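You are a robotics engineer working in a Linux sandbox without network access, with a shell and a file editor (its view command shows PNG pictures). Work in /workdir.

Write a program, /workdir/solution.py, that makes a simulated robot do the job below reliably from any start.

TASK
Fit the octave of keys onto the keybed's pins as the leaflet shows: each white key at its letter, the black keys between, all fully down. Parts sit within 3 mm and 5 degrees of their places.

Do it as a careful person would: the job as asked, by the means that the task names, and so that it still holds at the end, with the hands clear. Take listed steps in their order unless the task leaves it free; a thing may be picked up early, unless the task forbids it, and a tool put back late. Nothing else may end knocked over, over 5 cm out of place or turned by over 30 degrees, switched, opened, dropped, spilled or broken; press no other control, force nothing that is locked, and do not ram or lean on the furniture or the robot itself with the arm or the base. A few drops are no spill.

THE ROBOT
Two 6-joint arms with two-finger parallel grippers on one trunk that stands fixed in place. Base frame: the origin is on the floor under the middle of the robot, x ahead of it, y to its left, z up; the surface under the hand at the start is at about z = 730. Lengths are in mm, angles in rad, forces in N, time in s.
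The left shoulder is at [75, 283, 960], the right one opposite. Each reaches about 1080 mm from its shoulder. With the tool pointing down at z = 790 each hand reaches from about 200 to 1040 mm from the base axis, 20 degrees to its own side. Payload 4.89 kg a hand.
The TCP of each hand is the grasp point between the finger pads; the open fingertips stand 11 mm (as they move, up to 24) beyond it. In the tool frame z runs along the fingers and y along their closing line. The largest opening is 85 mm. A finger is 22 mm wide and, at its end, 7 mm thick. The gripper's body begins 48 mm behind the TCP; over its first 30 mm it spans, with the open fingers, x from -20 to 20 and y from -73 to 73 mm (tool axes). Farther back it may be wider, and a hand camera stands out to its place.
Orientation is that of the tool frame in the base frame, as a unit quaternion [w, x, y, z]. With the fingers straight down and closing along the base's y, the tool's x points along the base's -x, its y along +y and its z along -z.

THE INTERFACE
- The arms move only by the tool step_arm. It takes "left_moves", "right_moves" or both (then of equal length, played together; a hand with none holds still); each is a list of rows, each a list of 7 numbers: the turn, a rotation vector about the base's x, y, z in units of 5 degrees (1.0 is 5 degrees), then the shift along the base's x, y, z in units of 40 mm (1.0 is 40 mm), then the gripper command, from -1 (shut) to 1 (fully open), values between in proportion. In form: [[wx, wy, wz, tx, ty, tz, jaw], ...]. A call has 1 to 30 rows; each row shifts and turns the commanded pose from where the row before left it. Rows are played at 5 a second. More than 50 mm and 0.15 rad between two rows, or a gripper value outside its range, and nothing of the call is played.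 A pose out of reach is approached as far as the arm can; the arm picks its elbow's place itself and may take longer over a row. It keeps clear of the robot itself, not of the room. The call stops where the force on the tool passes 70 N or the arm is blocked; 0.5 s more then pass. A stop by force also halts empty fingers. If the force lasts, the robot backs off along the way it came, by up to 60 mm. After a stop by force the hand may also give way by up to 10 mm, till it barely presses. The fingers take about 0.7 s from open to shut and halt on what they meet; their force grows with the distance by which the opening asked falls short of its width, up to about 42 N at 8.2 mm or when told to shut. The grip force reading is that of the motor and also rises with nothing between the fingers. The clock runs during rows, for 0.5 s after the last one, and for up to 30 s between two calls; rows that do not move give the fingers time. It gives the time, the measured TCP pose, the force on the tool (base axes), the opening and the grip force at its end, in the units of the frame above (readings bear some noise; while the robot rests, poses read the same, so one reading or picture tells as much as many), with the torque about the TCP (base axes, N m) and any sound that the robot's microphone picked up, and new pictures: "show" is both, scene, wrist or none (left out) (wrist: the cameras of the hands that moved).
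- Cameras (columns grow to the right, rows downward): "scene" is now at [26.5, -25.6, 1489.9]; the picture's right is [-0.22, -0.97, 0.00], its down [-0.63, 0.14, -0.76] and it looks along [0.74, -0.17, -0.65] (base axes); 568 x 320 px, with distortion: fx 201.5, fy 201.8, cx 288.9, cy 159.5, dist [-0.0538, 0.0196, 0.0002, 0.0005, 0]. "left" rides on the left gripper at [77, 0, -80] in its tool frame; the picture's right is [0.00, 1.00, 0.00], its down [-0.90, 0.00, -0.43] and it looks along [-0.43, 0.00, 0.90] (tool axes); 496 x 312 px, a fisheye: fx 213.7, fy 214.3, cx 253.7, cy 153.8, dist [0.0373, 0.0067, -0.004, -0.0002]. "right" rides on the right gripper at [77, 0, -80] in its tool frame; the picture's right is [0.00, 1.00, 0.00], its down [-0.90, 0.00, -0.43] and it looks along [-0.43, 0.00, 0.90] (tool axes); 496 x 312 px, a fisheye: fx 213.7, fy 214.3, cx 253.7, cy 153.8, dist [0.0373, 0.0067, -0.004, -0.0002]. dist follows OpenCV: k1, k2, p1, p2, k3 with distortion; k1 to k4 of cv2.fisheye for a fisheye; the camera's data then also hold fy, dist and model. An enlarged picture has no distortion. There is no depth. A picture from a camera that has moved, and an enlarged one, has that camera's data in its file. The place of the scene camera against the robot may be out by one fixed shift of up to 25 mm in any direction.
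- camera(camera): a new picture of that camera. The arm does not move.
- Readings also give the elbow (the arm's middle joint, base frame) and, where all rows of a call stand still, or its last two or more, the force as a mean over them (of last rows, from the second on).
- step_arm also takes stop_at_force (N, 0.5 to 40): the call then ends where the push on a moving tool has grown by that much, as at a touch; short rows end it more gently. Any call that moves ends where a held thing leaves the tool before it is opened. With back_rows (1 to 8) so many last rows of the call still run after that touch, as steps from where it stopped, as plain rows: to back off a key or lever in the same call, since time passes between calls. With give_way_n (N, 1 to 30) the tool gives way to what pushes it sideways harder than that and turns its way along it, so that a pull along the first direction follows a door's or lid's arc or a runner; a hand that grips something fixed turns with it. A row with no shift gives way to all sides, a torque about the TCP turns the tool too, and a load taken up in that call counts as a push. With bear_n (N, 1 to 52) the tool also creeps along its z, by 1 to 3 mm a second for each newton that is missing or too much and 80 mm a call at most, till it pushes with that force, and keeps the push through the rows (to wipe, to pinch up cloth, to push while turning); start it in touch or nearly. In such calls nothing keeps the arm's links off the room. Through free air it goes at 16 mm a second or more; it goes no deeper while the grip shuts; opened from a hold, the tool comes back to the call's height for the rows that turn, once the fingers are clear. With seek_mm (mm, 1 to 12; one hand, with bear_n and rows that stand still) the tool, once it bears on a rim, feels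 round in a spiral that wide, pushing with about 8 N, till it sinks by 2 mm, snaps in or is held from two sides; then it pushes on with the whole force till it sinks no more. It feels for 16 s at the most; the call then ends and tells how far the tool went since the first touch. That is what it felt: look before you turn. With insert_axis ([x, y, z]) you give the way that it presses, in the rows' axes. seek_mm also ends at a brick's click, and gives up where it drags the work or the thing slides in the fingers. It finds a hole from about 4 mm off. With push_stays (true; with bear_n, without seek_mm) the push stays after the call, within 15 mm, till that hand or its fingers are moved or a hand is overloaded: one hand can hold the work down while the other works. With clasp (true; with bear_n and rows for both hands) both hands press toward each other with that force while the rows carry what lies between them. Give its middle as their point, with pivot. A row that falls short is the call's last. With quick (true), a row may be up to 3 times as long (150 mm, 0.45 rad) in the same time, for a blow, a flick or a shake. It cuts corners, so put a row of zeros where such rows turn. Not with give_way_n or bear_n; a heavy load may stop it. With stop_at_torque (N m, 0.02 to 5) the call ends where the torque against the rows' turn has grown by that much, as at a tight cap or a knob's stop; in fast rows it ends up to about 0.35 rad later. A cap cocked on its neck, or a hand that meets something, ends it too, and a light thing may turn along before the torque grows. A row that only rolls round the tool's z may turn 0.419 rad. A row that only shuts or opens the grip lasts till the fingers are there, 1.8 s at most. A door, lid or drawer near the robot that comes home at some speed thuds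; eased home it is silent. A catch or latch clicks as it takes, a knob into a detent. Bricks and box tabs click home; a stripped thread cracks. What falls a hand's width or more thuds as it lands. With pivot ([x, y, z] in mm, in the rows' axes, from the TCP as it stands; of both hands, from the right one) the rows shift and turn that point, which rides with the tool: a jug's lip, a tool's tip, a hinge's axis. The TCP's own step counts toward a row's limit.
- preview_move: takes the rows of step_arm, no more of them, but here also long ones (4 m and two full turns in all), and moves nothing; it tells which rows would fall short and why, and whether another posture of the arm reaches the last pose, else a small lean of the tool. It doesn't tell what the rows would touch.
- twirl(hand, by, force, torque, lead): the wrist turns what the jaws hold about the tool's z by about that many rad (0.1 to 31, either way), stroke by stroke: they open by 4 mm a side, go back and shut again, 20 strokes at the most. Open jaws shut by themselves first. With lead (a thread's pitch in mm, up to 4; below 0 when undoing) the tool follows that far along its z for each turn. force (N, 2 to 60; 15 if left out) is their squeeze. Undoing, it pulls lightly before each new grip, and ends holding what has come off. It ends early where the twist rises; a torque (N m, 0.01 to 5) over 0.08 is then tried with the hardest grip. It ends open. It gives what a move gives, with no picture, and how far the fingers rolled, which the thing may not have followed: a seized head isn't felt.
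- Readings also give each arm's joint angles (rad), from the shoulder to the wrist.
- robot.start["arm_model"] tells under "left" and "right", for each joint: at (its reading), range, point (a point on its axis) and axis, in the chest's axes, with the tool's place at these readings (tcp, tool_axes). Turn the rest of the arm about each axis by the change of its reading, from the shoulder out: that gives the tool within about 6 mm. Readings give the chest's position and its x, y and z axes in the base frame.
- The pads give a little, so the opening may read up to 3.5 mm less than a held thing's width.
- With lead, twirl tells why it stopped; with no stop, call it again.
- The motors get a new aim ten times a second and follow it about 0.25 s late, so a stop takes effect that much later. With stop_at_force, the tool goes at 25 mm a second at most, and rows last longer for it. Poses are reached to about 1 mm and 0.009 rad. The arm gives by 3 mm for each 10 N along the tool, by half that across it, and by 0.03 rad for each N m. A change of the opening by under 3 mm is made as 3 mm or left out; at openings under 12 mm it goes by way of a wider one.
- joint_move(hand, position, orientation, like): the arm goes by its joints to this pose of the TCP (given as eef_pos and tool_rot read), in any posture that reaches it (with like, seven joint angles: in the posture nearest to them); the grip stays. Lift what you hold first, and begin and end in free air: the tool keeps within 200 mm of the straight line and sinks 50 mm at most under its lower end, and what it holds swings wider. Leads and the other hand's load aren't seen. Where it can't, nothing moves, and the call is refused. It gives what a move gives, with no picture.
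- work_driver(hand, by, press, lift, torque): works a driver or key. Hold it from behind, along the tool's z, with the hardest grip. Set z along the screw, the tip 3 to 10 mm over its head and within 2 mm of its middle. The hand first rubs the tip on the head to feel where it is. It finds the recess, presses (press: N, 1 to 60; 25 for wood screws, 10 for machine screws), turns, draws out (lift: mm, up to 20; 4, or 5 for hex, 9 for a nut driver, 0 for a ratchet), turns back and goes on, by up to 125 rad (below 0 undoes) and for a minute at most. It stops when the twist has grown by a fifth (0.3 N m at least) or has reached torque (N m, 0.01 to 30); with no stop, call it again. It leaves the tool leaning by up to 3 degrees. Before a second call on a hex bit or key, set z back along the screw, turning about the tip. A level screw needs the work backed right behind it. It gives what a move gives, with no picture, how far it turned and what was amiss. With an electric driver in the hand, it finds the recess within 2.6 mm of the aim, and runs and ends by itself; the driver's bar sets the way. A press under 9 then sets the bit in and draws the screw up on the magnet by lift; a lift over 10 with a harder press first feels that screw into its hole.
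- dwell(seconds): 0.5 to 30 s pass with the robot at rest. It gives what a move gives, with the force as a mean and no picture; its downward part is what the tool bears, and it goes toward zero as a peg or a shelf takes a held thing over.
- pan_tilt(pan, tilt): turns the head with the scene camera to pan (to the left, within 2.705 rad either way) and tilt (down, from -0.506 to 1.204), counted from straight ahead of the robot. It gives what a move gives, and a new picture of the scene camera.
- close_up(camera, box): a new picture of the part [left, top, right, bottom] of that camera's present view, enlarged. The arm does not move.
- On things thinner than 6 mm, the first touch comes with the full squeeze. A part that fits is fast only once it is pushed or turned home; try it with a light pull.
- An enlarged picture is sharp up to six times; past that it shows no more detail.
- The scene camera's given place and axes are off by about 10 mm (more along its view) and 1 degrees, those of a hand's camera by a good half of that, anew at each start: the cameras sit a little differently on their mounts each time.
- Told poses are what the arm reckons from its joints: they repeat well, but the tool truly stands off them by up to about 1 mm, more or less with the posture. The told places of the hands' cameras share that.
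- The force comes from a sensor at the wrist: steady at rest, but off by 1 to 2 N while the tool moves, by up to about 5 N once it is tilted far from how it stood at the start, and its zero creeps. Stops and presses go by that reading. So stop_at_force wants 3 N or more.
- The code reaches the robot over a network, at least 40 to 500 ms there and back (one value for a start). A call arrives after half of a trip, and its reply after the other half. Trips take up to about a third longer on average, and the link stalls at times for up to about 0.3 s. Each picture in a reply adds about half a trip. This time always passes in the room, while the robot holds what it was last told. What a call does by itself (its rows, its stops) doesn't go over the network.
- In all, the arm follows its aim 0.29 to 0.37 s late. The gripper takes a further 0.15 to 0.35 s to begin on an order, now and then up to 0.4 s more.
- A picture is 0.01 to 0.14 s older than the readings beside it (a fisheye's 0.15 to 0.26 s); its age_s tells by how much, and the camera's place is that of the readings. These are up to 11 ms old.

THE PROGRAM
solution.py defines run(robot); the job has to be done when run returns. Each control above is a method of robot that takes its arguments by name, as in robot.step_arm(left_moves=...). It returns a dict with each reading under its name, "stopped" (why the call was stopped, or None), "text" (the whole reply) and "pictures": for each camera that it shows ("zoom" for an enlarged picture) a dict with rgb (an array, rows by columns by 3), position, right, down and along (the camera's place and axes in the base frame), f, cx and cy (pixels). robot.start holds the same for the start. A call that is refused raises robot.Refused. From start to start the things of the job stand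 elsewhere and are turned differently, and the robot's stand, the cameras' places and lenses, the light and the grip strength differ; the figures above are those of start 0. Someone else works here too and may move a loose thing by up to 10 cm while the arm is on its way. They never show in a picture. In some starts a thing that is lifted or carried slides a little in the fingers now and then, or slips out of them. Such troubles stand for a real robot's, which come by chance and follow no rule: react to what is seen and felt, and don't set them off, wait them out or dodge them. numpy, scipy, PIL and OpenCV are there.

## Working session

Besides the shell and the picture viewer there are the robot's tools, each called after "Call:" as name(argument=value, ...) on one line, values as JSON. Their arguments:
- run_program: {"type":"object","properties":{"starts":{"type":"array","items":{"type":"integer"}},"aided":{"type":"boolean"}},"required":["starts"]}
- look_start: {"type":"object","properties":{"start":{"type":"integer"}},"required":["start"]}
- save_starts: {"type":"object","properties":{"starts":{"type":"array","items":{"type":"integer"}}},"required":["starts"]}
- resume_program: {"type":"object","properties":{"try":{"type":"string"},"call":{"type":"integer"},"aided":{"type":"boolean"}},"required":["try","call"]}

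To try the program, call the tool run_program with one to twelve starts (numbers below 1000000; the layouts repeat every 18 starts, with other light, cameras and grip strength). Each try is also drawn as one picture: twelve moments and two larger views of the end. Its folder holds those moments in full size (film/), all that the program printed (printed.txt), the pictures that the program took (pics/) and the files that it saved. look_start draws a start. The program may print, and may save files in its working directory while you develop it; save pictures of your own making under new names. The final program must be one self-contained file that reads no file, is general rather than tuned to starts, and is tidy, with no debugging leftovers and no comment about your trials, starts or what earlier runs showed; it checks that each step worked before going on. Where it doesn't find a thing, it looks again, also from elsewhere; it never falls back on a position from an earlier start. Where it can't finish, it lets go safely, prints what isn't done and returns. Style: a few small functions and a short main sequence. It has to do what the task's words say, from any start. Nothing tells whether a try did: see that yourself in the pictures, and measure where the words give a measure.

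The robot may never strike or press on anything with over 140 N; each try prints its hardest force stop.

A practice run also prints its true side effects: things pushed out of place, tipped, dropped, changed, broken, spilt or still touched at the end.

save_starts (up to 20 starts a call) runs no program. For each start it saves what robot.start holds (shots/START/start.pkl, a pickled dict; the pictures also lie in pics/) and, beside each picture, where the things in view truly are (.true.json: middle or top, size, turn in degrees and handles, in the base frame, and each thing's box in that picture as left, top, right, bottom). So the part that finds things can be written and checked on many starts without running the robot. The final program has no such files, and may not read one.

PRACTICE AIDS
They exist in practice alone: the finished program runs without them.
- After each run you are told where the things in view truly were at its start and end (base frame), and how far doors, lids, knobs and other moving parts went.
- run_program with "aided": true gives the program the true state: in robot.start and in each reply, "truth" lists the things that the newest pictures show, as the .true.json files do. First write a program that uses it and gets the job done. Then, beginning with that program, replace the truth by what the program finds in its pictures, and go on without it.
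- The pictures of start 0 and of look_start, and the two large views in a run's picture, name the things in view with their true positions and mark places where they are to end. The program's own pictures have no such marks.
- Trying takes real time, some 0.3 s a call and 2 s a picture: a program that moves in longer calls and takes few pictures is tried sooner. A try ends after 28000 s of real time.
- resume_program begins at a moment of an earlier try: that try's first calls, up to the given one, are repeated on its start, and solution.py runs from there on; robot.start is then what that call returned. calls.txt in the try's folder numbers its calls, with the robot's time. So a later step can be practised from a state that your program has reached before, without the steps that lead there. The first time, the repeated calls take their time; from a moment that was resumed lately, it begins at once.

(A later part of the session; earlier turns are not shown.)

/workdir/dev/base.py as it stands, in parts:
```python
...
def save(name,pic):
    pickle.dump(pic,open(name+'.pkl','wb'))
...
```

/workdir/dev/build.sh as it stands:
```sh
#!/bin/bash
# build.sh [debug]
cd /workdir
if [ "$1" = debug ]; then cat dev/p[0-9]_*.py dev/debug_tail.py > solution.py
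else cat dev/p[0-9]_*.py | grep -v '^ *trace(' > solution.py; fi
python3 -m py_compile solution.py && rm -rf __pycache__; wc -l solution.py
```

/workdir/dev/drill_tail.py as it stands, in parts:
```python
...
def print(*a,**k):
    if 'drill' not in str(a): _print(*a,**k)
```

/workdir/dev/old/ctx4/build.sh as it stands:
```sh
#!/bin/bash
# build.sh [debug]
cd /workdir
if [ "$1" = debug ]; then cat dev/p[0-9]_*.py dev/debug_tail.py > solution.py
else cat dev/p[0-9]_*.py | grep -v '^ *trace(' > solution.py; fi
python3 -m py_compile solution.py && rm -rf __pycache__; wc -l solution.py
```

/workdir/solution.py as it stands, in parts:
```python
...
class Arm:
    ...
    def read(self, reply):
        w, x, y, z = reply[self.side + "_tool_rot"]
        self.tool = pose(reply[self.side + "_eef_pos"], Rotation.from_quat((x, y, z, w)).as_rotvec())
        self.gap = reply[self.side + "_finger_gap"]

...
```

```bash
cd /workdir; dev/build.sh; python3 - <<'E'
import ast,collections,builtins,symtable
src=open('solution.py').read(); t=ast.parse(src)
loads=collections.Counter(n.id for n in ast.walk(t) if isinstance(n,ast.Name) and isinstance(n.ctx,ast.Load))
attrs=collections.Counter(n.attr for n in ast.walk(t) if isinstance(n,ast.Attribute) and isinstance(n.ctx,ast.Load))
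top=symtable.symtable(src,'s','exec'); names={s.get_name() for s in top.get_symbols() if s.is_assigned() or s.is_imported() or s.is_namespace()}
print('unused globals',[n for n in names if not loads[n]])
print('unused methods',[f.name for c in t.body if isinstance(c,ast.ClassDef) for f in c.body if isinstance(f,ast.FunctionDef) and not attrs[f.name]])
print('unused attrs',{n.attr for n in ast.walk(t) if isinstance(n,ast.Attribute) and isinstance(n.ctx,ast.Store) and not attrs[n.attr]})
def walk(tb):
    for s in tb.get_symbols():
        if s.is_global() and s.get_name() not in names and not hasattr(builtins,s.get_name()): print('undefined',tb.get_name(),s.get_name())
    for c in tb.get_children(): walk(c)
walk(top)
for f in ast.walk(t):
    if isinstance(f,ast.FunctionDef):
        st={n.id for n in ast.walk(f) if isinstance(n,ast.Name) and isinstance(n.ctx,ast.Store)}|{a.arg for a in f.args.args}
        ld={n.id for n in ast.walk(f) if isinstance(n,ast.Name) and isinstance(n.ctx,ast.Load)}
        if st-ld-{'_','self'}: print('unused local',f.name,st-ld)
E
grep -n "trace\|open(\|pickle\|truth" solution.py; md5sum solution.py
```

```text
1165 solution.py
unused globals ['run']
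unused methods ['__init__', '__init__', '__init__', '__init__', '__init__']
unused attrs set()
81d35e354d078e3bcaf256268580369a  solution.py
```

Call:
run_program(starts=[100,101,102,103,104,105,106,107,108,109,110,111])

```text
start 100: the program ran to its end; ended at 496 s after 254 calls; force stops 0; side effects: none; picture: runs/018_start100/film.png
truly, at the start (base frame, mm): keybed middle [763.0, 67.0, 746.0], turned 23.0 degrees; low c piano key middle [763.0, -126.0, 740.0], turned -91.0 degrees; white d piano key middle [791.0, 326.0, 740.0], turned -84.0 degrees; white e piano key middle [779.0, 227.0, 740.0], turned -86.0 degrees; white f piano key middle [743.0, -274.0, 740.0], turned -64.0 degrees; white g piano key middle [833.0, 390.0, 740.0], turned -85.0 degrees; white a piano key middle [758.0, -183.0, 740.0], turned -92.0 degrees; white b piano key middle [763.0, -86.0, 740.0], turned -90.0 degrees; high c piano key middle [769.0, 278.0, 740.0], turned -88.0 degrees; black piano key middle [938.0, 338.0, 746.0], turned -103.0 degrees; black piano key middle [924.0, 265.0, 746.0], turned -98.0 degrees; black piano key middle [912.0, 219.0, 746.0], turned -80.0 degrees; black piano key middle [913.0, -85.0, 746.0], turned -83.0 degrees; black piano key middle [896.0, -188.0, 746.0], turned -79.0 degrees; green jack plug middle [654.0, -390.0, 737.0], turned -90.0 degrees; green jack plug middle [654.0, -430.0, 737.0], turned -90.0 degrees
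truly, at the end (base frame, mm): keybed middle [763.0, 67.0, 746.0], turned 23.0 degrees; low c piano key middle [684.0, 41.0, 759.0], turned 23.0 degrees; white d piano key middle [706.0, 49.0, 759.0], turned 24.0 degrees; white e piano key middle [728.0, 59.0, 759.0], turned 23.0 degrees; white f piano key middle [750.0, 68.0, 759.0], turned 23.0 degrees; white g piano key middle [770.0, 78.0, 759.0], turned 23.0 degrees; white a piano key middle [793.0, 87.0, 759.0], turned 23.0 degrees; white b piano key middle [814.0, 97.0, 759.0], turned 23.0 degrees; high c piano key middle [836.0, 106.0, 759.0], turned 24.0 degrees; black piano key middle [771.0, 106.0, 765.0], turned 23.0 degrees; black piano key middle [747.0, 96.0, 765.0], turned 23.0 degrees; black piano key middle [682.0, 68.0, 765.0], turned 23.0 degrees; black piano key middle [709.0, 80.0, 765.0], turned 24.0 degrees; black piano key middle [795.0, 116.0, 765.0], turned 24.0 degrees; green patchbay lead middle [532.0, -410.0, 733.0]; red patchbay lead middle [524.0, -490.0, 733.0]

start 101: the program ran to its end; ended at 536 s after 266 calls; force stops 0; side effects: none; picture: runs/018_start101/film.png
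truly, at the start (base frame, mm): keybed middle [786.0, 90.0, 746.0], turned 170.0 degrees; low c piano key middle [763.0, -138.0, 740.0], turned -92.0 degrees; white d piano key middle [743.0, 340.0, 740.0], turned -89.0 degrees; white e piano key middle [761.0, 232.0, 740.0], turned -88.0 degrees; white f piano key middle [736.0, -267.0, 740.0], turned 75.0 degrees; white g piano key middle [666.0, 398.0, 740.0], turned -97.0 degrees; white a piano key middle [750.0, -180.0, 740.0], turned -90.0 degrees; white b piano key middle [748.0, -69.0, 740.0], turned 79.0 degrees; high c piano key middle [719.0, 289.0, 740.0], turned -91.0 degrees; black piano key middle [982.0, 346.0, 746.0], turned -113.0 degrees; black piano key middle [897.0, 291.0, 746.0], turned -75.0 degrees; black piano key middle [919.0, 233.0, 746.0], turned -97.0 degrees; black piano key middle [883.0, -64.0, 746.0], turned -112.0 degrees; black piano key middle [925.0, -128.0, 746.0], turned -113.0 degrees; green jack plug middle [654.0, -390.0, 737.0], turned -90.0 degrees; envelope module middle [758.0, 475.0, 753.0], turned -89.0 degrees
truly, at the end (base frame, mm): keybed middle [786.0, 90.0, 746.0], turned 170.0 degrees; low c piano key middle [866.0, 68.0, 759.0], turned 170.0 degrees; white d piano key middle [842.0, 73.0, 759.0], turned 170.0 degrees; white e piano key middle [819.0, 76.0, 759.0], turned 170.0 degrees; white f piano key middle [797.0, 81.0, 759.0], turned 170.0 degrees; white g piano key middle [773.0, 84.0, 759.0], turned 170.0 degrees; white a piano key middle [750.0, 89.0, 759.0], turned 170.0 degrees; white b piano key middle [727.0, 93.0, 759.0], turned 170.0 degrees; high c piano key middle [704.0, 97.0, 759.0], turned 170.0 degrees; black piano key middle [731.0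, 66.0, 765.0], turned 170.0 degrees; black piano key middle [757.0, 61.0, 765.0], turned 169.0 degrees; black piano key middle [824.0, 49.0, 765.0], turned 170.0 degrees; black piano key middle [852.0, 44.0, 765.0], turned 170.0 degrees; black piano key middle [783.0, 57.0, 765.0], turned 170.0 degrees; green patchbay lead middle [532.0, -410.0, 733.0]; red patchbay lead middle [524.0, -490.0, 733.0]

start 102: the program ran to its end; ended at 894 s after 390 calls; force stops 0; side effects: none; picture: runs/018_start102/film.png
truly, at the start (base frame, mm): keybed middle [813.0, 173.0, 746.0], turned 84.0 degrees; low c piano key middle [743.0, -52.0, 740.0], turned -91.0 degrees; white d piano key middle [744.0, 420.0, 740.0], turned -91.0 degrees; white e piano key middle [753.0, 327.0, 740.0], turned -95.0 degrees; white f piano key middle [859.0, -172.0, 740.0], turned -116.0 degrees; white g piano key middle [835.0, 504.0, 740.0], turned -91.0 degrees; white a piano key middle [794.0, -96.0, 740.0], turned -87.0 degrees; white b piano key middle [748.0, 10.0, 740.0], turned -92.0 degrees; high c piano key middle [775.0, 376.0, 740.0], turned -92.0 degrees; black piano key middle [887.0, 440.0, 746.0], turned -109.0 degrees; black piano key middle [906.0, 377.0, 746.0], turned -87.0 degrees; black piano key middle [894.0, 318.0, 746.0], turned -96.0 degrees; black piano key middle [882.0, 15.0, 746.0], turned -84.0 degrees; black piano key middle [968.0, -65.0, 746.0], turned -76.0 degrees; green jack plug middle [654.0, -290.0, 737.0], turned -90.0 degrees; green jack plug middle [654.0, -330.0, 737.0], turned -90.0 degrees
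truly, at the end (base frame, mm): keybed middle [813.0, 173.0, 746.0], turned 84.0 degrees; low c piano key middle [797.0, 92.0, 759.0], turned 83.0 degrees; white d piano key middle [799.0, 115.0, 759.0], turned 83.0 degrees; white e piano key middle [802.0, 138.0, 759.0], turned 84.0 degrees; white f piano key middle [804.0, 162.0, 759.0], turned 84.0 degrees; white g piano key middle [807.0, 185.0, 759.0], turned 84.0 degrees; white a piano key middle [809.0, 208.0, 759.0], turned 84.0 degrees; white b piano key middle [812.0, 232.0, 759.0], turned 84.0 degrees; high c piano key middle [815.0, 255.0, 759.0], turned 84.0 degrees; black piano key middle [783.0, 199.0, 765.0], turned 84.0 degrees; black piano key middle [780.0, 174.0, 765.0], turned 84.0 degrees; black piano key middle [775.0, 132.0, 765.0], turned 84.0 degrees; black piano key middle [772.0, 104.0, 765.0], turned 83.0 degrees; black piano key middle [785.0, 225.0, 765.0], turned 84.0 degrees; red patchbay lead middle [524.0, -390.0, 733.0]; white patchbay lead middle [532.0, -470.0, 733.0]
With 5 keys fitted: stopped in row 2 (left hand): the held thing left the tool; the commanded pose is now the measured one
With 7 keys fitted: the fingers met something
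With 12 keys fitted: stopped in row 2 (right hand): the held thing left the tool; the commanded pose is now the measured one

start 103: the program ran to its end; ended at 535 s after 280 calls; force stops 0; side effects: none; picture: runs/018_start103/film.png
truly, at the start (base frame, mm): keybed middle [819.0, 77.0, 746.0], turned -87.0 degrees; low c piano key middle [750.0, -130.0, 740.0], turned -94.0 degrees; white d piano key middle [759.0, 330.0, 740.0], turned -84.0 degrees; white e piano key middle [775.0, 226.0, 740.0], turned -88.0 degrees; white f piano key middle [813.0, -258.0, 740.0], turned -100.0 degrees; white g piano key middle [871.0, 381.0, 740.0], turned -90.0 degrees; white a piano key middle [730.0, -186.0, 740.0], turned -86.0 degrees; white b piano key middle [742.0, -78.0, 740.0], turned -93.0 degrees; high c piano key middle [724.0, 282.0, 740.0], turned -89.0 degrees; black piano key middle [895.0, 320.0, 746.0], turned -92.0 degrees; black piano key middle [917.0, 279.0, 746.0], turned -90.0 degrees; black piano key middle [911.0, 249.0, 746.0], turned 86.0 degrees; black piano key middle [874.0, -89.0, 746.0], turned -93.0 degrees; black piano key middle [961.0, -162.0, 746.0], turned -88.0 degrees; green jack plug middle [654.0, -390.0, 737.0], turned -90.0 degrees; envelope module middle [758.0, 475.0, 753.0], turned -89.0 degrees
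truly, at the end (base frame, mm): keybed middle [819.0, 77.0, 746.0], turned -87.0 degrees; low c piano key middle [822.0, 160.0, 759.0], turned -87.0 degrees; white d piano key middle [822.0, 136.0, 759.0], turned -87.0 degrees; white e piano key middle [824.0, 113.0, 759.0], turned -87.0 degrees; white f piano key middle [826.0, 89.0, 759.0], turned -87.0 degrees; white g piano key middle [827.0, 66.0, 759.0], turned -87.0 degrees; white a piano key middle [828.0, 42.0, 759.0], turned -87.0 degrees; white b piano key middle [830.0, 19.0, 759.0], turned -87.0 degrees; high c piano key middle [831.0, -5.0, 759.0], turned -87.0 degrees; black piano key middle [856.0, 30.0, 765.0], turned -86.0 degrees; black piano key middle [850.0, 124.0, 765.0], turned -87.0 degrees; black piano key middle [848.0, 152.0, 765.0], turned -87.0 degrees; black piano key middle [852.0, 82.0, 765.0], turned -87.0 degrees; black piano key middle [853.0, 56.0, 765.0], turned -87.0 degrees; green patchbay lead middle [532.0, -410.0, 733.0]; red patchbay lead middle [524.0, -490.0, 733.0]
With 0 keys fitted: the fingers met something
With 4 keys fitted: stopped in row 9 (left hand): the held thing left the tool; the commanded pose is now the measured one

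start 104: the program ran to its end; ended at 504 s after 262 calls; force stops 0; side effects: none; picture: runs/018_start104/film.png
truly, at the start (base frame, mm): keybed middle [782.0, 52.0, 746.0], turned 9.0 degrees; low c piano key middle [750.0, -145.0, 740.0], turned -89.0 degrees; white d piano key middle [732.0, 331.0, 740.0], turned -96.0 degrees; white e piano key middle [739.0, 212.0, 740.0], turned -93.0 degrees; white f piano key middle [662.0, -252.0, 740.0], turned -94.0 degrees; white g piano key middle [811.0, 381.0, 740.0], turned -95.0 degrees; white a piano key middle [739.0, -188.0, 740.0], turned -90.0 degrees; white b piano key middle [747.0, -84.0, 740.0], turned -90.0 degrees; high c piano key middle [742.0, 283.0, 740.0], turned -92.0 degrees; black piano key middle [958.0, 335.0, 746.0], turned -77.0 degrees; black piano key middle [923.0, 269.0, 746.0], turned -107.0 degrees; black piano key middle [887.0, 218.0, 746.0], turned -104.0 degrees; black piano key middle [933.0, -115.0, 746.0], turned -95.0 degrees; black piano key middle [923.0, -170.0, 746.0], turned -58.0 degrees; green jack plug middle [654.0, -390.0, 737.0], turned -90.0 degrees; envelope module middle [758.0, 475.0, 753.0], turned -89.0 degrees
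truly, at the end (base frame, mm): keybed middle [782.0, 52.0, 746.0], turned 9.0 degrees; low c piano key middle [700.0, 46.0, 759.0], turned 9.0 degrees; white d piano key middle [723.0, 50.0, 759.0], turned 9.0 degrees; white e piano key middle [746.0, 53.0, 759.0], turned 9.0 degrees; white f piano key middle [770.0, 57.0, 759.0], turned 9.0 degrees; white g piano key middle [793.0, 60.0, 759.0], turned 9.0 degrees; white a piano key middle [816.0, 64.0, 759.0], turned 9.0 degrees; white b piano key middle [839.0, 68.0, 759.0], turned 9.0 degrees; high c piano key middle [863.0, 72.0, 759.0], turned 9.0 degrees; black piano key middle [826.0, 92.0, 765.0], turned 9.0 degrees; black piano key middle [733.0, 78.0, 765.0], turned 9.0 degrees; black piano key middle [705.0, 73.0, 765.0], turned 9.0 degrees; black piano key middle [775.0, 84.0, 765.0], turned 10.0 degrees; black piano key middle [801.0, 88.0, 765.0], turned 9.0 degrees; green patchbay lead middle [532.0, -410.0, 733.0]; red patchbay lead middle [524.0, -490.0, 733.0]
With 11 keys fitted: stopped in row 1 (right hand): the held thing left the tool; the commanded pose is now the measured one

start 105: the program ran to its end; ended at 503 s after 243 calls; force stops 0; side effects: none; picture: runs/018_start105/film.png
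truly, at the start (base frame, mm): keybed middle [814.0, 76.0, 746.0], turned -92.0 degrees; low c piano key middle [761.0, -131.0, 740.0], turned -92.0 degrees; white d piano key middle [779.0, 332.0, 740.0], turned -95.0 degrees; white e piano key middle [734.0, 221.0, 740.0], turned -92.0 degrees; white f piano key middle [843.0, -285.0, 740.0], turned -70.0 degrees; white g piano key middle [810.0, 403.0, 740.0], turned -93.0 degrees; white a piano key middle [730.0, -191.0, 740.0], turned -97.0 degrees; white b piano key middle [785.0, -75.0, 740.0], turned -95.0 degrees; high c piano key middle [778.0, 278.0, 740.0], turned -89.0 degrees; black piano key middle [943.0, 364.0, 746.0], turned -105.0 degrees; black piano key middle [910.0, 303.0, 746.0], turned -102.0 degrees; black piano key middle [867.0, 213.0, 746.0], turned -86.0 degrees; black piano key middle [923.0, -94.0, 746.0], turned -92.0 degrees; black piano key middle [883.0, -188.0, 746.0], turned -103.0 degrees; envelope module middle [758.0, 475.0, 753.0], turned -89.0 degrees; red knob middle [873.0, 445.0, 738.0], turned 90.0 degrees
truly, at the end (base frame, mm): keybed middle [814.0, 76.0, 746.0], turned -92.0 degrees; low c piano key middle [824.0, 158.0, 759.0], turned -92.0 degrees; white d piano key middle [823.0, 134.0, 759.0], turned -93.0 degrees; white e piano key middle [822.0, 111.0, 759.0], turned -92.0 degrees; white f piano key middle [821.0, 88.0, 759.0], turned -92.0 degrees; white g piano key middle [820.0, 64.0, 759.0], turned -92.0 degrees; white a piano key middle [819.0, 41.0, 759.0], turned -92.0 degrees; white b piano key middle [819.0, 17.0, 759.0], turned -92.0 degrees; high c piano key middle [817.0, -7.0, 759.0], turned -92.0 degrees; black piano key middle [844.0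, 26.0, 765.0], turned -93.0 degrees; black piano key middle [849.0, 119.0, 765.0], turned -92.0 degrees; black piano key middle [850.0, 147.0, 765.0], turned -93.0 degrees; black piano key middle [847.0, 77.0, 765.0], turned -92.0 degrees; black piano key middle [845.0, 51.0, 765.0], turned -92.0 degrees; green patchbay lead middle [532.0, -410.0, 733.0]; red patchbay lead middle [524.0, -490.0, 733.0]

start 106: the program ran to its end; ended at 603 s after 274 calls; force stops 0; side effects: none; picture: runs/018_start106/film.png
truly, at the start (base frame, mm): keybed middle [867.0, 69.0, 746.0], turned -78.0 degrees; low c piano key middle [730.0, -158.0, 740.0], turned -91.0 degrees; white d piano key middle [635.0, 322.0, 740.0], turned -90.0 degrees; white e piano key middle [667.0, 134.0, 740.0], turned -71.0 degrees; white f piano key middle [891.0, -248.0, 740.0], turned -82.0 degrees; white g piano key middle [649.0, 387.0, 740.0], turned -71.0 degrees; white a piano key middle [904.0, -200.0, 740.0], turned -89.0 degrees; white b piano key middle [737.0, -110.0, 740.0], turned -84.0 degrees; high c piano key middle [663.0, 272.0, 740.0], turned -91.0 degrees; black piano key middle [897.0, 365.0, 746.0], turned -73.0 degrees; black piano key middle [911.0, 277.0, 746.0], turned -75.0 degrees; black piano key middle [850.0, 226.0, 746.0], turned -77.0 degrees; black piano key middle [901.0, -93.0, 746.0], turned -93.0 degrees; black piano key middle [916.0, -136.0, 746.0], turned -78.0 degrees; envelope module middle [758.0, 475.0, 753.0], turned -89.0 degrees; green jack plug middle [654.0, -390.0, 737.0], turned -90.0 degrees
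truly, at the end (base frame, mm): keybed middle [867.0, 69.0, 746.0], turned -78.0 degrees; low c piano key middle [857.0, 151.0, 759.0], turned -78.0 degrees; white d piano key middle [862.0, 128.0, 759.0], turned -78.0 degrees; white e piano key middle [867.0, 105.0, 759.0], turned -78.0 degrees; white f piano key middle [872.0, 82.0, 759.0], turned -78.0 degrees; white g piano key middle [877.0, 59.0, 759.0], turned -78.0 degrees; white a piano key middle [881.0, 36.0, 759.0], turned -78.0 degrees; white b piano key middle [886.0, 12.0, 759.0], turned -78.0 degrees; high c piano key middle [891.0, -10.0, 759.0], turned -78.0 degrees; black piano key middle [909.0, 27.0, 765.0], turned -78.0 degrees; black piano key middle [890.0, 119.0, 765.0], turned -78.0 degrees; black piano key middle [885.0, 147.0, 765.0], turned -78.0 degrees; black piano key middle [899.0, 78.0, 765.0], turned -78.0 degrees; black piano key middle [904.0, 52.0, 765.0], turned -78.0 degrees; green patchbay lead middle [532.0, -410.0, 733.0]; red patchbay lead middle [524.0, -490.0, 733.0]
With 3 keys fitted: the grip missed the key

start 107: the program ran to its end; ended at 664 s after 332 calls; force stops 0; side effects: none; picture: runs/018_start107/film.png
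truly, at the start (base frame, mm): keybed middle [759.0, 165.0, 746.0], turned -156.0 degrees; low c piano key middle [730.0, -37.0, 740.0], turned -94.0 degrees; white d piano key middle [785.0, 430.0, 740.0], turned -90.0 degrees; white e piano key middle [757.0, 322.0, 740.0], turned -88.0 degrees; white f piano key middle [706.0, -164.0, 740.0], turned -113.0 degrees; white g piano key middle [834.0, 486.0, 740.0], turned -93.0 degrees; white a piano key middle [840.0, -82.0, 740.0], turned -89.0 degrees; white b piano key middle [763.0, 14.0, 740.0], turned -90.0 degrees; high c piano key middle [769.0, 378.0, 740.0], turned -88.0 degrees; black piano key middle [985.0, 443.0, 746.0], turned -115.0 degrees; black piano key middle [950.0, 386.0, 746.0], turned -87.0 degrees; black piano key middle [969.0, 327.0, 746.0], turned -88.0 degrees; black piano key middle [899.0, 3.0, 746.0], turned -67.0 degrees; black piano key middle [910.0, -47.0, 746.0], turned -89.0 degrees; green jack plug middle [654.0, -290.0, 737.0], turned -90.0 degrees; green patchbay lead middle [532.0, -310.0, 733.0]
truly, at the end (base frame, mm): keybed middle [759.0, 165.0, 746.0], turned -156.0 degrees; low c piano key middle [837.0, 193.0, 759.0], turned -156.0 degrees; white d piano key middle [815.0, 183.0, 759.0], turned -156.0 degrees; white e piano key middle [793.0, 173.0, 759.0], turned -156.0 degrees; white f piano key middle [772.0, 164.0, 759.0], turned -157.0 degrees; white g piano key middle [751.0, 155.0, 759.0], turned -156.0 degrees; white a piano key middle [730.0, 145.0, 759.0], turned -156.0 degrees; white b piano key middle [708.0, 135.0, 759.0], turned -156.0 degrees; high c piano key middle [686.0, 126.0, 759.0], turned -156.0 degrees; black piano key middle [727.0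, 115.0, 765.0], turned -156.0 degrees; black piano key middle [751.0, 126.0, 765.0], turned -156.0 degrees; black piano key middle [813.0, 153.0, 765.0], turned -157.0 degrees; black piano key middle [839.0, 165.0, 765.0], turned -156.0 degrees; black piano key middle [775.0, 136.0, 765.0], turned -156.0 degrees; white patchbay lead middle [532.0, -470.0, 733.0]; red patchbay lead middle [524.0, -390.0, 733.0]
With 1 keys fitted: the key would not go onto its pins
With 5 keys fitted: stopped in row 2 (right hand): the held thing left the tool; the commanded pose is now the measured one
With 9 keys fitted: the key would not go onto its pins

start 108: the program ran to its end; ended at 512 s after 265 calls; force stops 0; side effects: none; picture: runs/018_start108/film.png
truly, at the start (base frame, mm): keybed middle [807.0, 118.0, 746.0], turned -106.0 degrees; low c piano key middle [722.0, -82.0, 740.0], turned -88.0 degrees; white d piano key middle [780.0, 382.0, 740.0], turned -90.0 degrees; white e piano key middle [783.0, 280.0, 740.0], turned -87.0 degrees; white f piano key middle [806.0, -196.0, 740.0], turned -86.0 degrees; white g piano key middle [826.0, 434.0, 740.0], turned -98.0 degrees; white a piano key middle [800.0, -138.0, 740.0], turned -97.0 degrees; white b piano key middle [763.0, -36.0, 740.0], turned -90.0 degrees; high c piano key middle [770.0, 330.0, 740.0], turned -84.0 degrees; black piano key middle [914.0, 359.0, 746.0], turned -84.0 degrees; black piano key middle [926.0, 320.0, 746.0], turned -92.0 degrees; black piano key middle [923.0, 270.0, 746.0], turned -87.0 degrees; black piano key middle [916.0, -44.0, 746.0], turned -91.0 degrees; black piano key middle [907.0, -87.0, 746.0], turned -82.0 degrees; green patchbay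 lead middle [532.0, -360.0, 733.0]; green jack plug middle [654.0, -340.0, 737.0], turned -90.0 degrees
truly, at the end (base frame, mm): keybed middle [807.0, 118.0, 746.0], turned -106.0 degrees; low c piano key middle [837.0, 195.0, 759.0], turned -106.0 degrees; white d piano key middle [830.0, 173.0, 759.0], turned -106.0 degrees; white e piano key middle [824.0, 150.0, 759.0], turned -106.0 degrees; white f piano key middle [817.0, 128.0, 759.0], turned -106.0 degrees; white g piano key middle [811.0, 105.0, 759.0], turned -106.0 degrees; white a piano key middle [805.0, 82.0, 759.0], turned -106.0 degrees; white b piano key middle [798.0, 59.0, 759.0], turned -106.0 degrees; high c piano key middle [792.0, 37.0, 759.0], turned -106.0 degrees; black piano key middle [826.0, 61.0, 765.0], turned -106.0 degrees; black piano key middle [852.0, 152.0, 765.0], turned -106.0 degrees; black piano key middle [859.0, 179.0, 765.0], turned -106.0 degrees; black piano key middle [840.0, 111.0, 765.0], turned -106.0 degrees; black piano key middle [833.0, 87.0, 765.0], turned -105.0 degrees; red patchbay lead middle [524.0, -440.0, 733.0]; green patchbay lead middle [532.0, -360.0, 733.0]
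With 0 keys fitted: the fingers met something

start 109: the program ran to its end; ended at 590 s after 310 calls; force stops 0; side effects: none; picture: runs/018_start109/film.png
truly, at the start (base frame, mm): keybed middle [788.0, 69.0, 746.0], turned -82.0 degrees; low c piano key middle [756.0, -131.0, 740.0], turned -95.0 degrees; white d piano key middle [742.0, 324.0, 740.0], turned -91.0 degrees; white e piano key middle [786.0, 223.0, 740.0], turned -87.0 degrees; white f piano key middle [790.0, -289.0, 740.0], turned -70.0 degrees; white g piano key middle [826.0, 379.0, 740.0], turned -104.0 degrees; white a piano key middle [674.0, -200.0, 740.0], turned -91.0 degrees; white b piano key middle [763.0, -86.0, 740.0], turned -90.0 degrees; high c piano key middle [785.0, 272.0, 740.0], turned -94.0 degrees; black piano key middle [957.0, 349.0, 746.0], turned -102.0 degrees; black piano key middle [933.0, 285.0, 746.0], turned -97.0 degrees; black piano key middle [930.0, 215.0, 746.0], turned -97.0 degrees; black piano key middle [862.0, -173.0, 746.0], turned -90.0 degrees; black piano key middle [907.0, -127.0, 746.0], turned -97.0 degrees; green jack plug middle [654.0, -390.0, 737.0], turned -90.0 degrees; green jack plug middle [654.0, -430.0, 737.0], turned -90.0 degrees
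truly, at the end (base frame, mm): keybed middle [788.0, 69.0, 746.0], turned -82.0 degrees; low c piano key middle [784.0, 151.0, 759.0], turned -82.0 degrees; white d piano key middle [787.0, 128.0, 759.0], turned -82.0 degrees; white e piano key middle [790.0, 105.0, 759.0], turned -82.0 degrees; white f piano key middle [794.0, 82.0, 759.0], turned -82.0 degrees; white g piano key middle [797.0, 59.0, 759.0], turned -82.0 degrees; white a piano key middle [800.0, 35.0, 759.0], turned -82.0 degrees; white b piano key middle [803.0, 12.0, 759.0], turned -82.0 degrees; high c piano key middle [806.0, -11.0, 759.0], turned -82.0 degrees; black piano key middle [827.0, 25.0, 765.0], turned -82.0 degrees; black piano key middle [815.0, 117.0, 765.0], turned -82.0 degrees; black piano key middle [810.0, 146.0, 765.0], turned -82.0 degrees; black piano key middle [824.0, 50.0, 765.0], turned -82.0 degrees; black piano key middle [820.0, 76.0, 765.0], turned -82.0 degrees; green patchbay lead middle [532.0, -410.0, 733.0]; red patchbay lead middle [524.0, -490.0, 733.0]

start 110: the program ran to its end; ended at 491 s after 245 calls; force stops 0; side effects: none; picture: runs/018_start110/film.png
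truly, at the start (base frame, mm): keybed middle [840.0, 63.0, 746.0], turned -81.0 degrees; low c piano key middle [649.0, -33.0, 740.0], turned -87.0 degrees; white d piano key middle [769.0, 328.0, 740.0], turned -91.0 degrees; white e piano key middle [675.0, 224.0, 740.0], turned -102.0 degrees; white f piano key middle [841.0, -284.0, 740.0], turned -85.0 degrees; white g piano key middle [704.0, 383.0, 740.0], turned -100.0 degrees; white a piano key middle [785.0, -190.0, 740.0], turned -98.0 degrees; white b piano key middle [714.0, -85.0, 740.0], turned -91.0 degrees; high c piano key middle [731.0, 284.0, 740.0], turned -92.0 degrees; black piano key middle [809.0, 239.0, 746.0], turned -85.0 degrees; black piano key middle [924.0, 271.0, 746.0], turned -95.0 degrees; black piano key middle [921.0, 227.0, 746.0], turned -86.0 degrees; black piano key middle [893.0, -116.0, 746.0], turned -92.0 degrees; black piano key middle [929.0, -184.0, 746.0], turned -95.0 degrees; envelope module middle [758.0, 475.0, 753.0], turned -89.0 degrees; green jack plug middle [654.0, -390.0, 737.0], turned -90.0 degrees
truly, at the end (base frame, mm): keybed middle [840.0, 63.0, 746.0], turned -81.0 degrees; low c piano key middle [834.0, 145.0, 759.0], turned -81.0 degrees; white d piano key middle [838.0, 122.0, 759.0], turned -81.0 degrees; white e piano key middle [841.0, 98.0, 759.0], turned -81.0 degrees; white f piano key middle [844.0, 76.0, 759.0], turned -81.0 degrees; white g piano key middle [849.0, 53.0, 759.0], turned -81.0 degrees; white a piano key middle [852.0, 29.0, 759.0], turned -81.0 degrees; white b piano key middle [856.0, 7.0, 759.0], turned -81.0 degrees; high c piano key middle [859.0, -17.0, 759.0], turned -81.0 degrees; black piano key middle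 [865.0, 112.0, 765.0], turned -81.0 degrees; black piano key middle [876.0, 45.0, 765.0], turned -81.0 degrees; black piano key middle [861.0, 140.0, 765.0], turned -81.0 degrees; black piano key middle [872.0, 71.0, 765.0], turned -81.0 degrees; black piano key middle [880.0, 19.0, 765.0], turned -81.0 degrees; green patchbay lead middle [532.0, -410.0, 733.0]; red patchbay lead middle [524.0, -489.0, 733.0]

start 111: the program ran to its end; ended at 665 s after 287 calls; force stops 0; side effects: none; picture: runs/018_start111/film.png
truly, at the start (base frame, mm): keybed middle [791.0, 83.0, 746.0], turned 90.0 degrees; low c piano key middle [727.0, -147.0, 740.0], turned -91.0 degrees; white d piano key middle [727.0, 328.0, 740.0], turned -84.0 degrees; white e piano key middle [773.0, 223.0, 740.0], turned -93.0 degrees; white f piano key middle [725.0, -279.0, 740.0], turned -76.0 degrees; white g piano key middle [765.0, 398.0, 740.0], turned -94.0 degrees; white a piano key middle [808.0, -194.0, 740.0], turned -94.0 degrees; white b piano key middle [766.0, -95.0, 740.0], turned -99.0 degrees; high c piano key middle [767.0, 277.0, 740.0], turned -85.0 degrees; black piano key middle [932.0, 343.0, 746.0], turned -77.0 degrees; black piano key middle [929.0, 278.0, 746.0], turned -77.0 degrees; black piano key middle [927.0, 226.0, 746.0], turned -105.0 degrees; black piano key middle [919.0, -57.0, 746.0], turned -97.0 degrees; black piano key middle [921.0, -111.0, 746.0], turned -69.0 degrees; green jack plug middle [654.0, -390.0, 737.0], turned -90.0 degrees; green patchbay lead middle [532.0, -410.0, 733.0]
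truly, at the end (base frame, mm): keybed middle [791.0, 83.0, 746.0], turned 90.0 degrees; low c piano key middle [785.0, 1.0, 759.0], turned 90.0 degrees; white d piano key middle [784.0, 25.0, 759.0], turned 90.0 degrees; white e piano key middle [784.0, 48.0, 759.0], turned 90.0 degrees; white f piano key middle [784.0, 72.0, 759.0], turned 90.0 degrees; white g piano key middle [784.0, 95.0, 759.0], turned 90.0 degrees; white a piano key middle [785.0, 118.0, 759.0], turned 90.0 degrees; white b piano key middle [784.0, 142.0, 759.0], turned 90.0 degrees; high c piano key middle [784.0, 166.0, 759.0], turned 90.0 degrees; black piano key middle [758.0, 133.0, 765.0], turned 90.0 degrees; black piano key middle [758.0, 107.0, 765.0], turned 90.0 degrees; black piano key middle [758.0, 81.0, 765.0], turned 90.0 degrees; black piano key middle [758.0, 11.0, 765.0], turned 90.0 degrees; black piano key middle [759.0, 39.0, 765.0], turned 90.0 degrees; green patchbay lead middle [532.0, -410.0, 733.0]; red patchbay lead middle [524.0, -490.0, 733.0]
With 11 keys fitted: stopped in row 5 (left hand): the held thing left the tool; the commanded pose is now the measured one
```

```bash
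cd /workdir; ls runs/018_start100 runs/018_start100/film; cat > dev/endcheck.py <<'E'
import numpy as np,sys
# start: bed(x,y,turn) | whites C..c (x,y,turn) | blacks (x,y,turn); z was 759 / 765 for every key
D={
100:"763 67 23|684 41 23 706 49 24 728 59 23 750 68 23 770 78 23 793 87 23 814 97 23 836 106 24|771 106 23 747 96 23 682 68 23 709 80 24 795 116 24",
101:"786 90 170|866 68 170 842 73 170 819 76 170 797 81 170 773 84 170 750 89 170 727 93 170 704 97 170|731 66 170 757 61 169 824 49 170 852 44 170 783 57 170",
102:"813 173 84|797 92 83 799 115 83 802 138 84 804 162 84 807 185 84 809 208 84 812 232 84 815 255 84|783 199 84 780 174 84 775 132 84 772 104 83 785 225 84",
103:"819 77 -87|822 160 -87 822 136 -87 824 113 -87 826 89 -87 827 66 -87 828 42 -87 830 19 -87 831 -5 -87|856 30 -86 850 124 -87 848 152 -87 852 82 -87 853 56 -87",
104:"782 52 9|700 46 9 723 50 9 746 53 9 770 57 9 793 60 9 816 64 9 839 68 9 863 72 9|826 92 9 733 78 9 705 73 9 775 84 10 801 88 9",
105:"814 76 -92|824 158 -92 823 134 -93 822 111 -92 821 88 -92 820 64 -92 819 41 -92 819 17 -92 817 -7 -92|844 26 -93 849 119 -92 850 147 -93 847 77 -92 845 51 -92",
106:"867 69 -78|857 151 -78 862 128 -78 867 105 -78 872 82 -78 877 59 -78 881 36 -78 886 12 -78 891 -10 -78|909 27 -78 890 119 -78 885 147 -78 899 78 -78 904 52 -78",
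107:"759 165 -156|837 193 -156 815 183 -156 793 173 -156 772 164 -157 751 155 -156 730 145 -156 708 135 -156 686 126 -156|727 115 -156 751 126 -156 813 153 -157 839 165 -156 775 136 -156",
108:"807 118 -106|837 195 -106 830 173 -106 824 150 -106 817 128 -106 811 105 -106 805 82 -106 798 59 -106 792 37 -106|826 61 -106 852 152 -106 859 179 -106 840 111 -106 833 87 -105",
109:"788 69 -82|784 151 -82 787 128 -82 790 105 -82 794 82 -82 797 59 -82 800 35 -82 803 12 -82 806 -11 -82|827 25 -82 815 117 -82 810 146 -82 824 50 -82 820 76 -82",
110:"840 63 -81|834 145 -81 838 122 -81 841 98 -81 844 76 -81 849 53 -81 852 29 -81 856 7 -81 859 -17 -81|865 112 -81 876 45 -81 861 140 -81 872 71 -81 880 19 -81",
111:"791 83 90|785 1 90 784 25 90 784 48 90 784 72 90 784 95 90 785 118 90 784 142 90 784 166 90|758 133 90 758 107 90 758 81 90 758 11 90 759 39 90"}
for s,t in D.items():
    b,w,k=(np.array(p.split(),float).reshape(-1,3) for p in t.split('|')); b=b[0]; a=np.radians(b[2]+90)
    R=np.array([[np.cos(a),-np.sin(a)],[np.sin(a),np.cos(a)]]); W=(w[:,:2]-b[:2])@R; K=(k[:,:2]-b[:2])@R; K=K[np.argsort(-K[:,1])]
    e=np.r_[np.linalg.norm(W-np.c_[[7]*8,82.25-23.5*np.arange(8)],axis=1),np.linalg.norm(K-np.c_[[33.5]*5,(72.95,44.55,2.55,-23.5,-49.55)],axis=1)]
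    print(s,'worst mm %.1f'%e.max(),'worst deg',abs(np.r_[w[:,2],k[:,2]]-b[2]).max())
E
python3 dev/endcheck.py; python3 - <<'E'
from PIL import Image,ImageDraw
import glob
W=Image.new('RGB',(1600,1200))
for n,s in enumerate(range(100,112)):
    f=sorted(glob.glob(f'/workdir/runs/018_start{s}/pics/*.png'))[-1]
    im=Image.open(f).convert('RGB').resize((400,400)); ImageDraw.Draw(im).text((5,5),str(s),fill='red'); W.paste(im,(n%4*400,n//4*400))
W.save('/workdir/pics/ends018.png')
E
```

```text
runs/018_start100:
calls.txt
film
film.png
pics
printed.txt
solution.py

runs/018_start100/film:
00_0s.png
01_25s.png
02_56s.png
03_78s.png
04_105s.png
05_136s.png
06_173s.png
07_218s.png
08_275s.png
09_324s.png
10_403s.png
11_496s.png
100 worst mm 1.5 worst deg 1.0
101 worst mm 1.2 worst deg 1.0
102 worst mm 1.2 worst deg 1.0
103 worst mm 1.2 worst deg 1.0
104 worst mm 1.3 worst deg 1.0
105 worst mm 1.9 worst deg 1.0
106 worst mm 1.2 worst deg 0.0
107 worst mm 1.2 worst deg 1.0
108 worst mm 1.0 worst deg 1.0
109 worst mm 1.1 worst deg 0.0
110 worst mm 1.1 worst deg 0.0
111 worst mm 1.6 worst deg 0.0
```

View /workdir/pics/ends018.png

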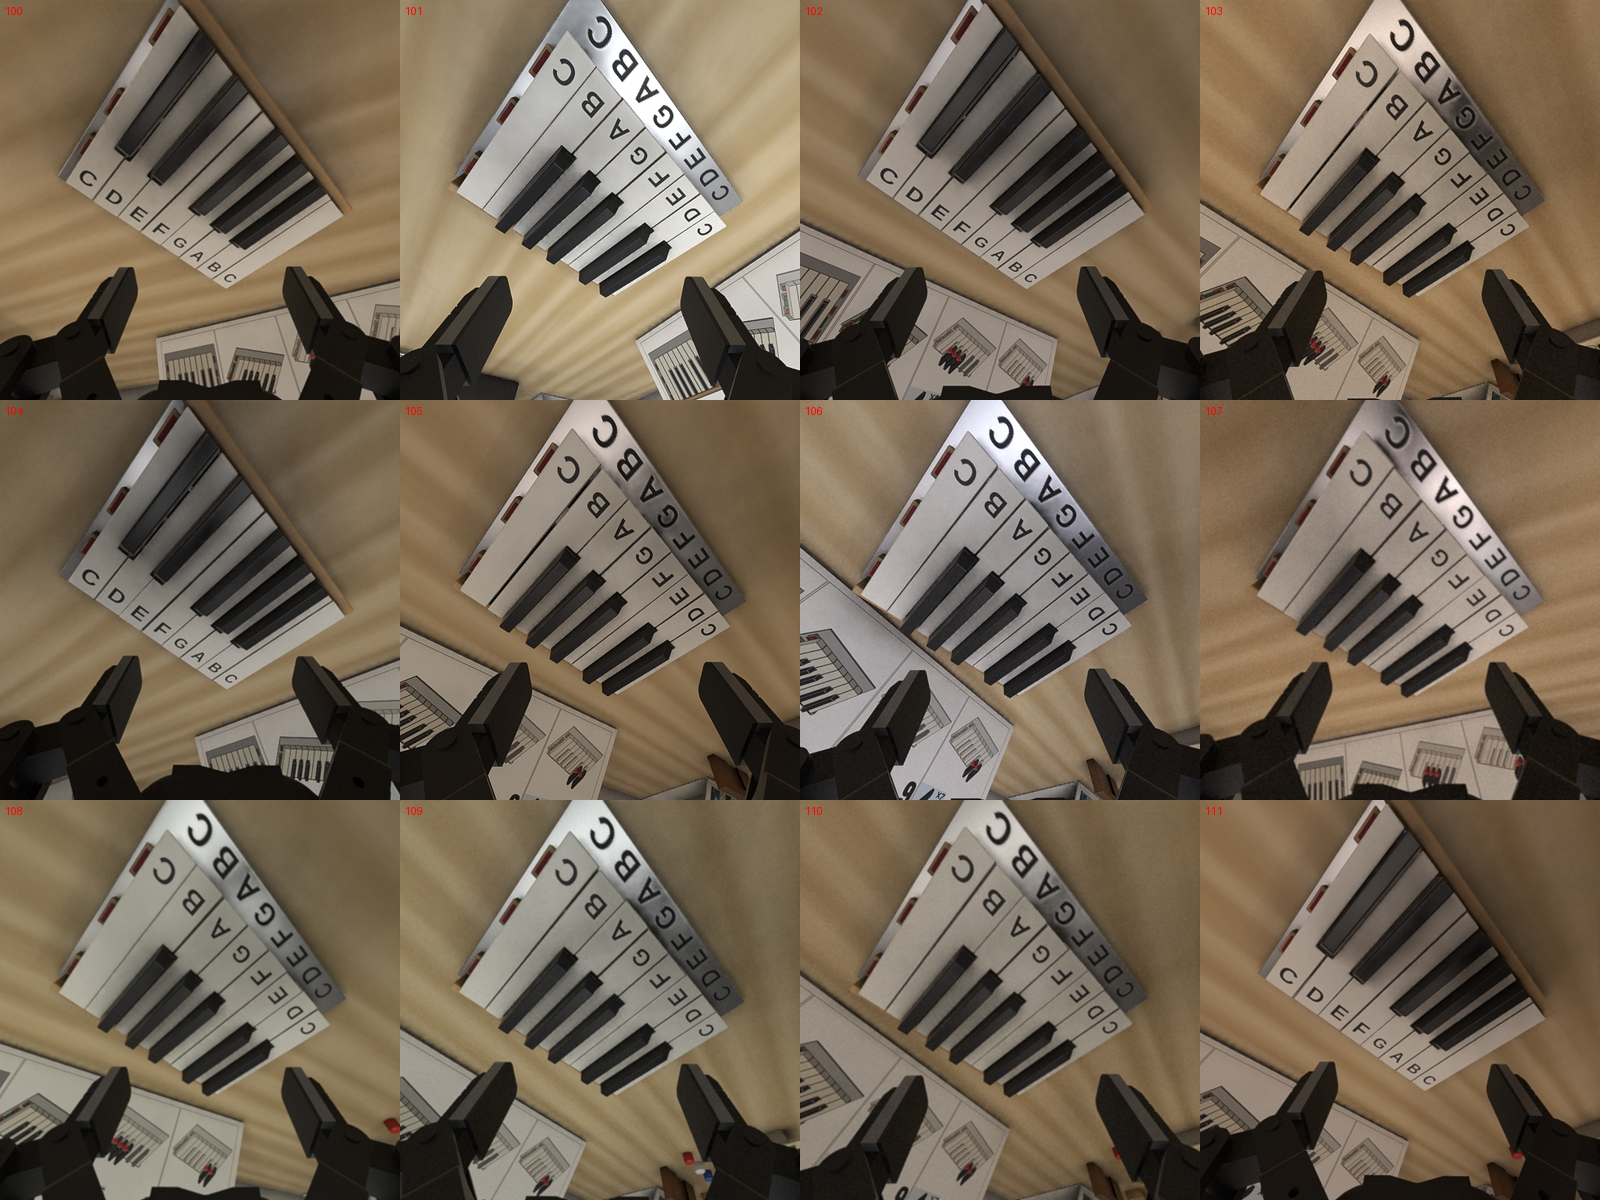

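View /workdir/runs/018_start107/film.png

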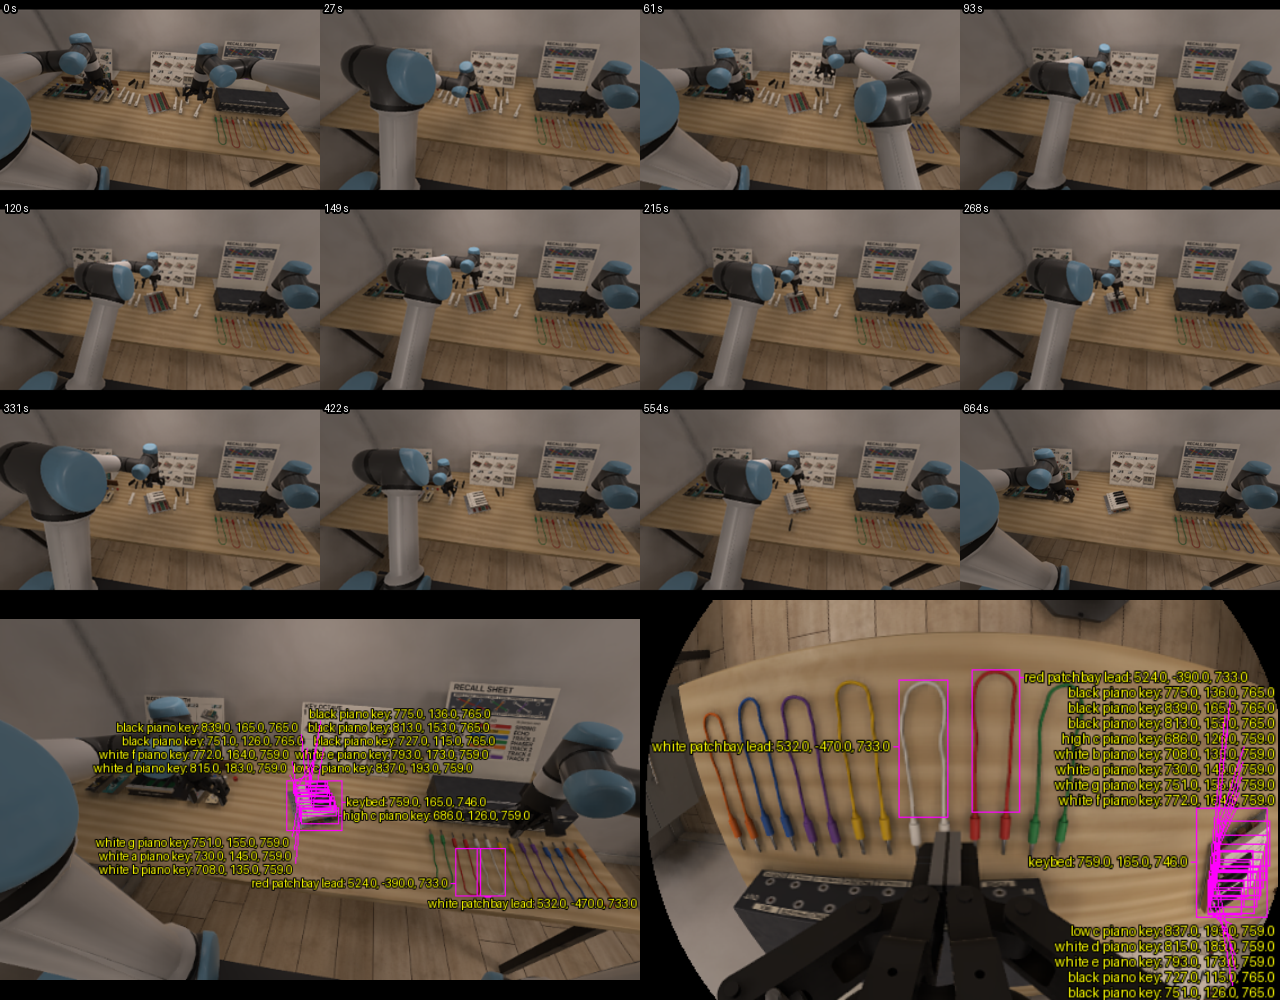

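```bash
cd /workdir; ls runs/018_start107/pics | head -8; ls runs/018_start107/pics/*.png | wc -l; cat > dev/sheet.py <<'E'
import sys,glob
from PIL import Image,ImageDraw
cols=int(sys.argv[1]); sz=1600//cols; items=[]
for a in sys.argv[2:]:
    r,rg=a.split(':'); fs=sorted(glob.glob(f'/workdir/runs/{r}/pics/*zoom*.png'))
    for p in rg.split(','):
        lo,*hi=map(int,p.split('-'))
        items+=[(r,i,fs[i]) for i in range(lo,(hi[0] if hi else lo)+1) if i<len(fs)]
W=Image.new('RGB',(1600,sz*((len(items)+cols-1)//cols)))
for n,(r,i,f) in enumerate(items):
    im=Image.open(f).convert('RGB').resize((sz,sz)); ImageDraw.Draw(im).text((4,4),f'{r[9:]} #{i}',fill='yellow'); W.paste(im,(n%cols*sz,n//cols*sz))
W.save('/workdir/pics/a.png')
E
python3 dev/sheet.py 8 018_start107:16-71
```

```text
000_left.json
000_left.png
000_right.json
000_right.png
000_scene.json
000_scene.png
004_zoom.json
004_zoom.png
71
```

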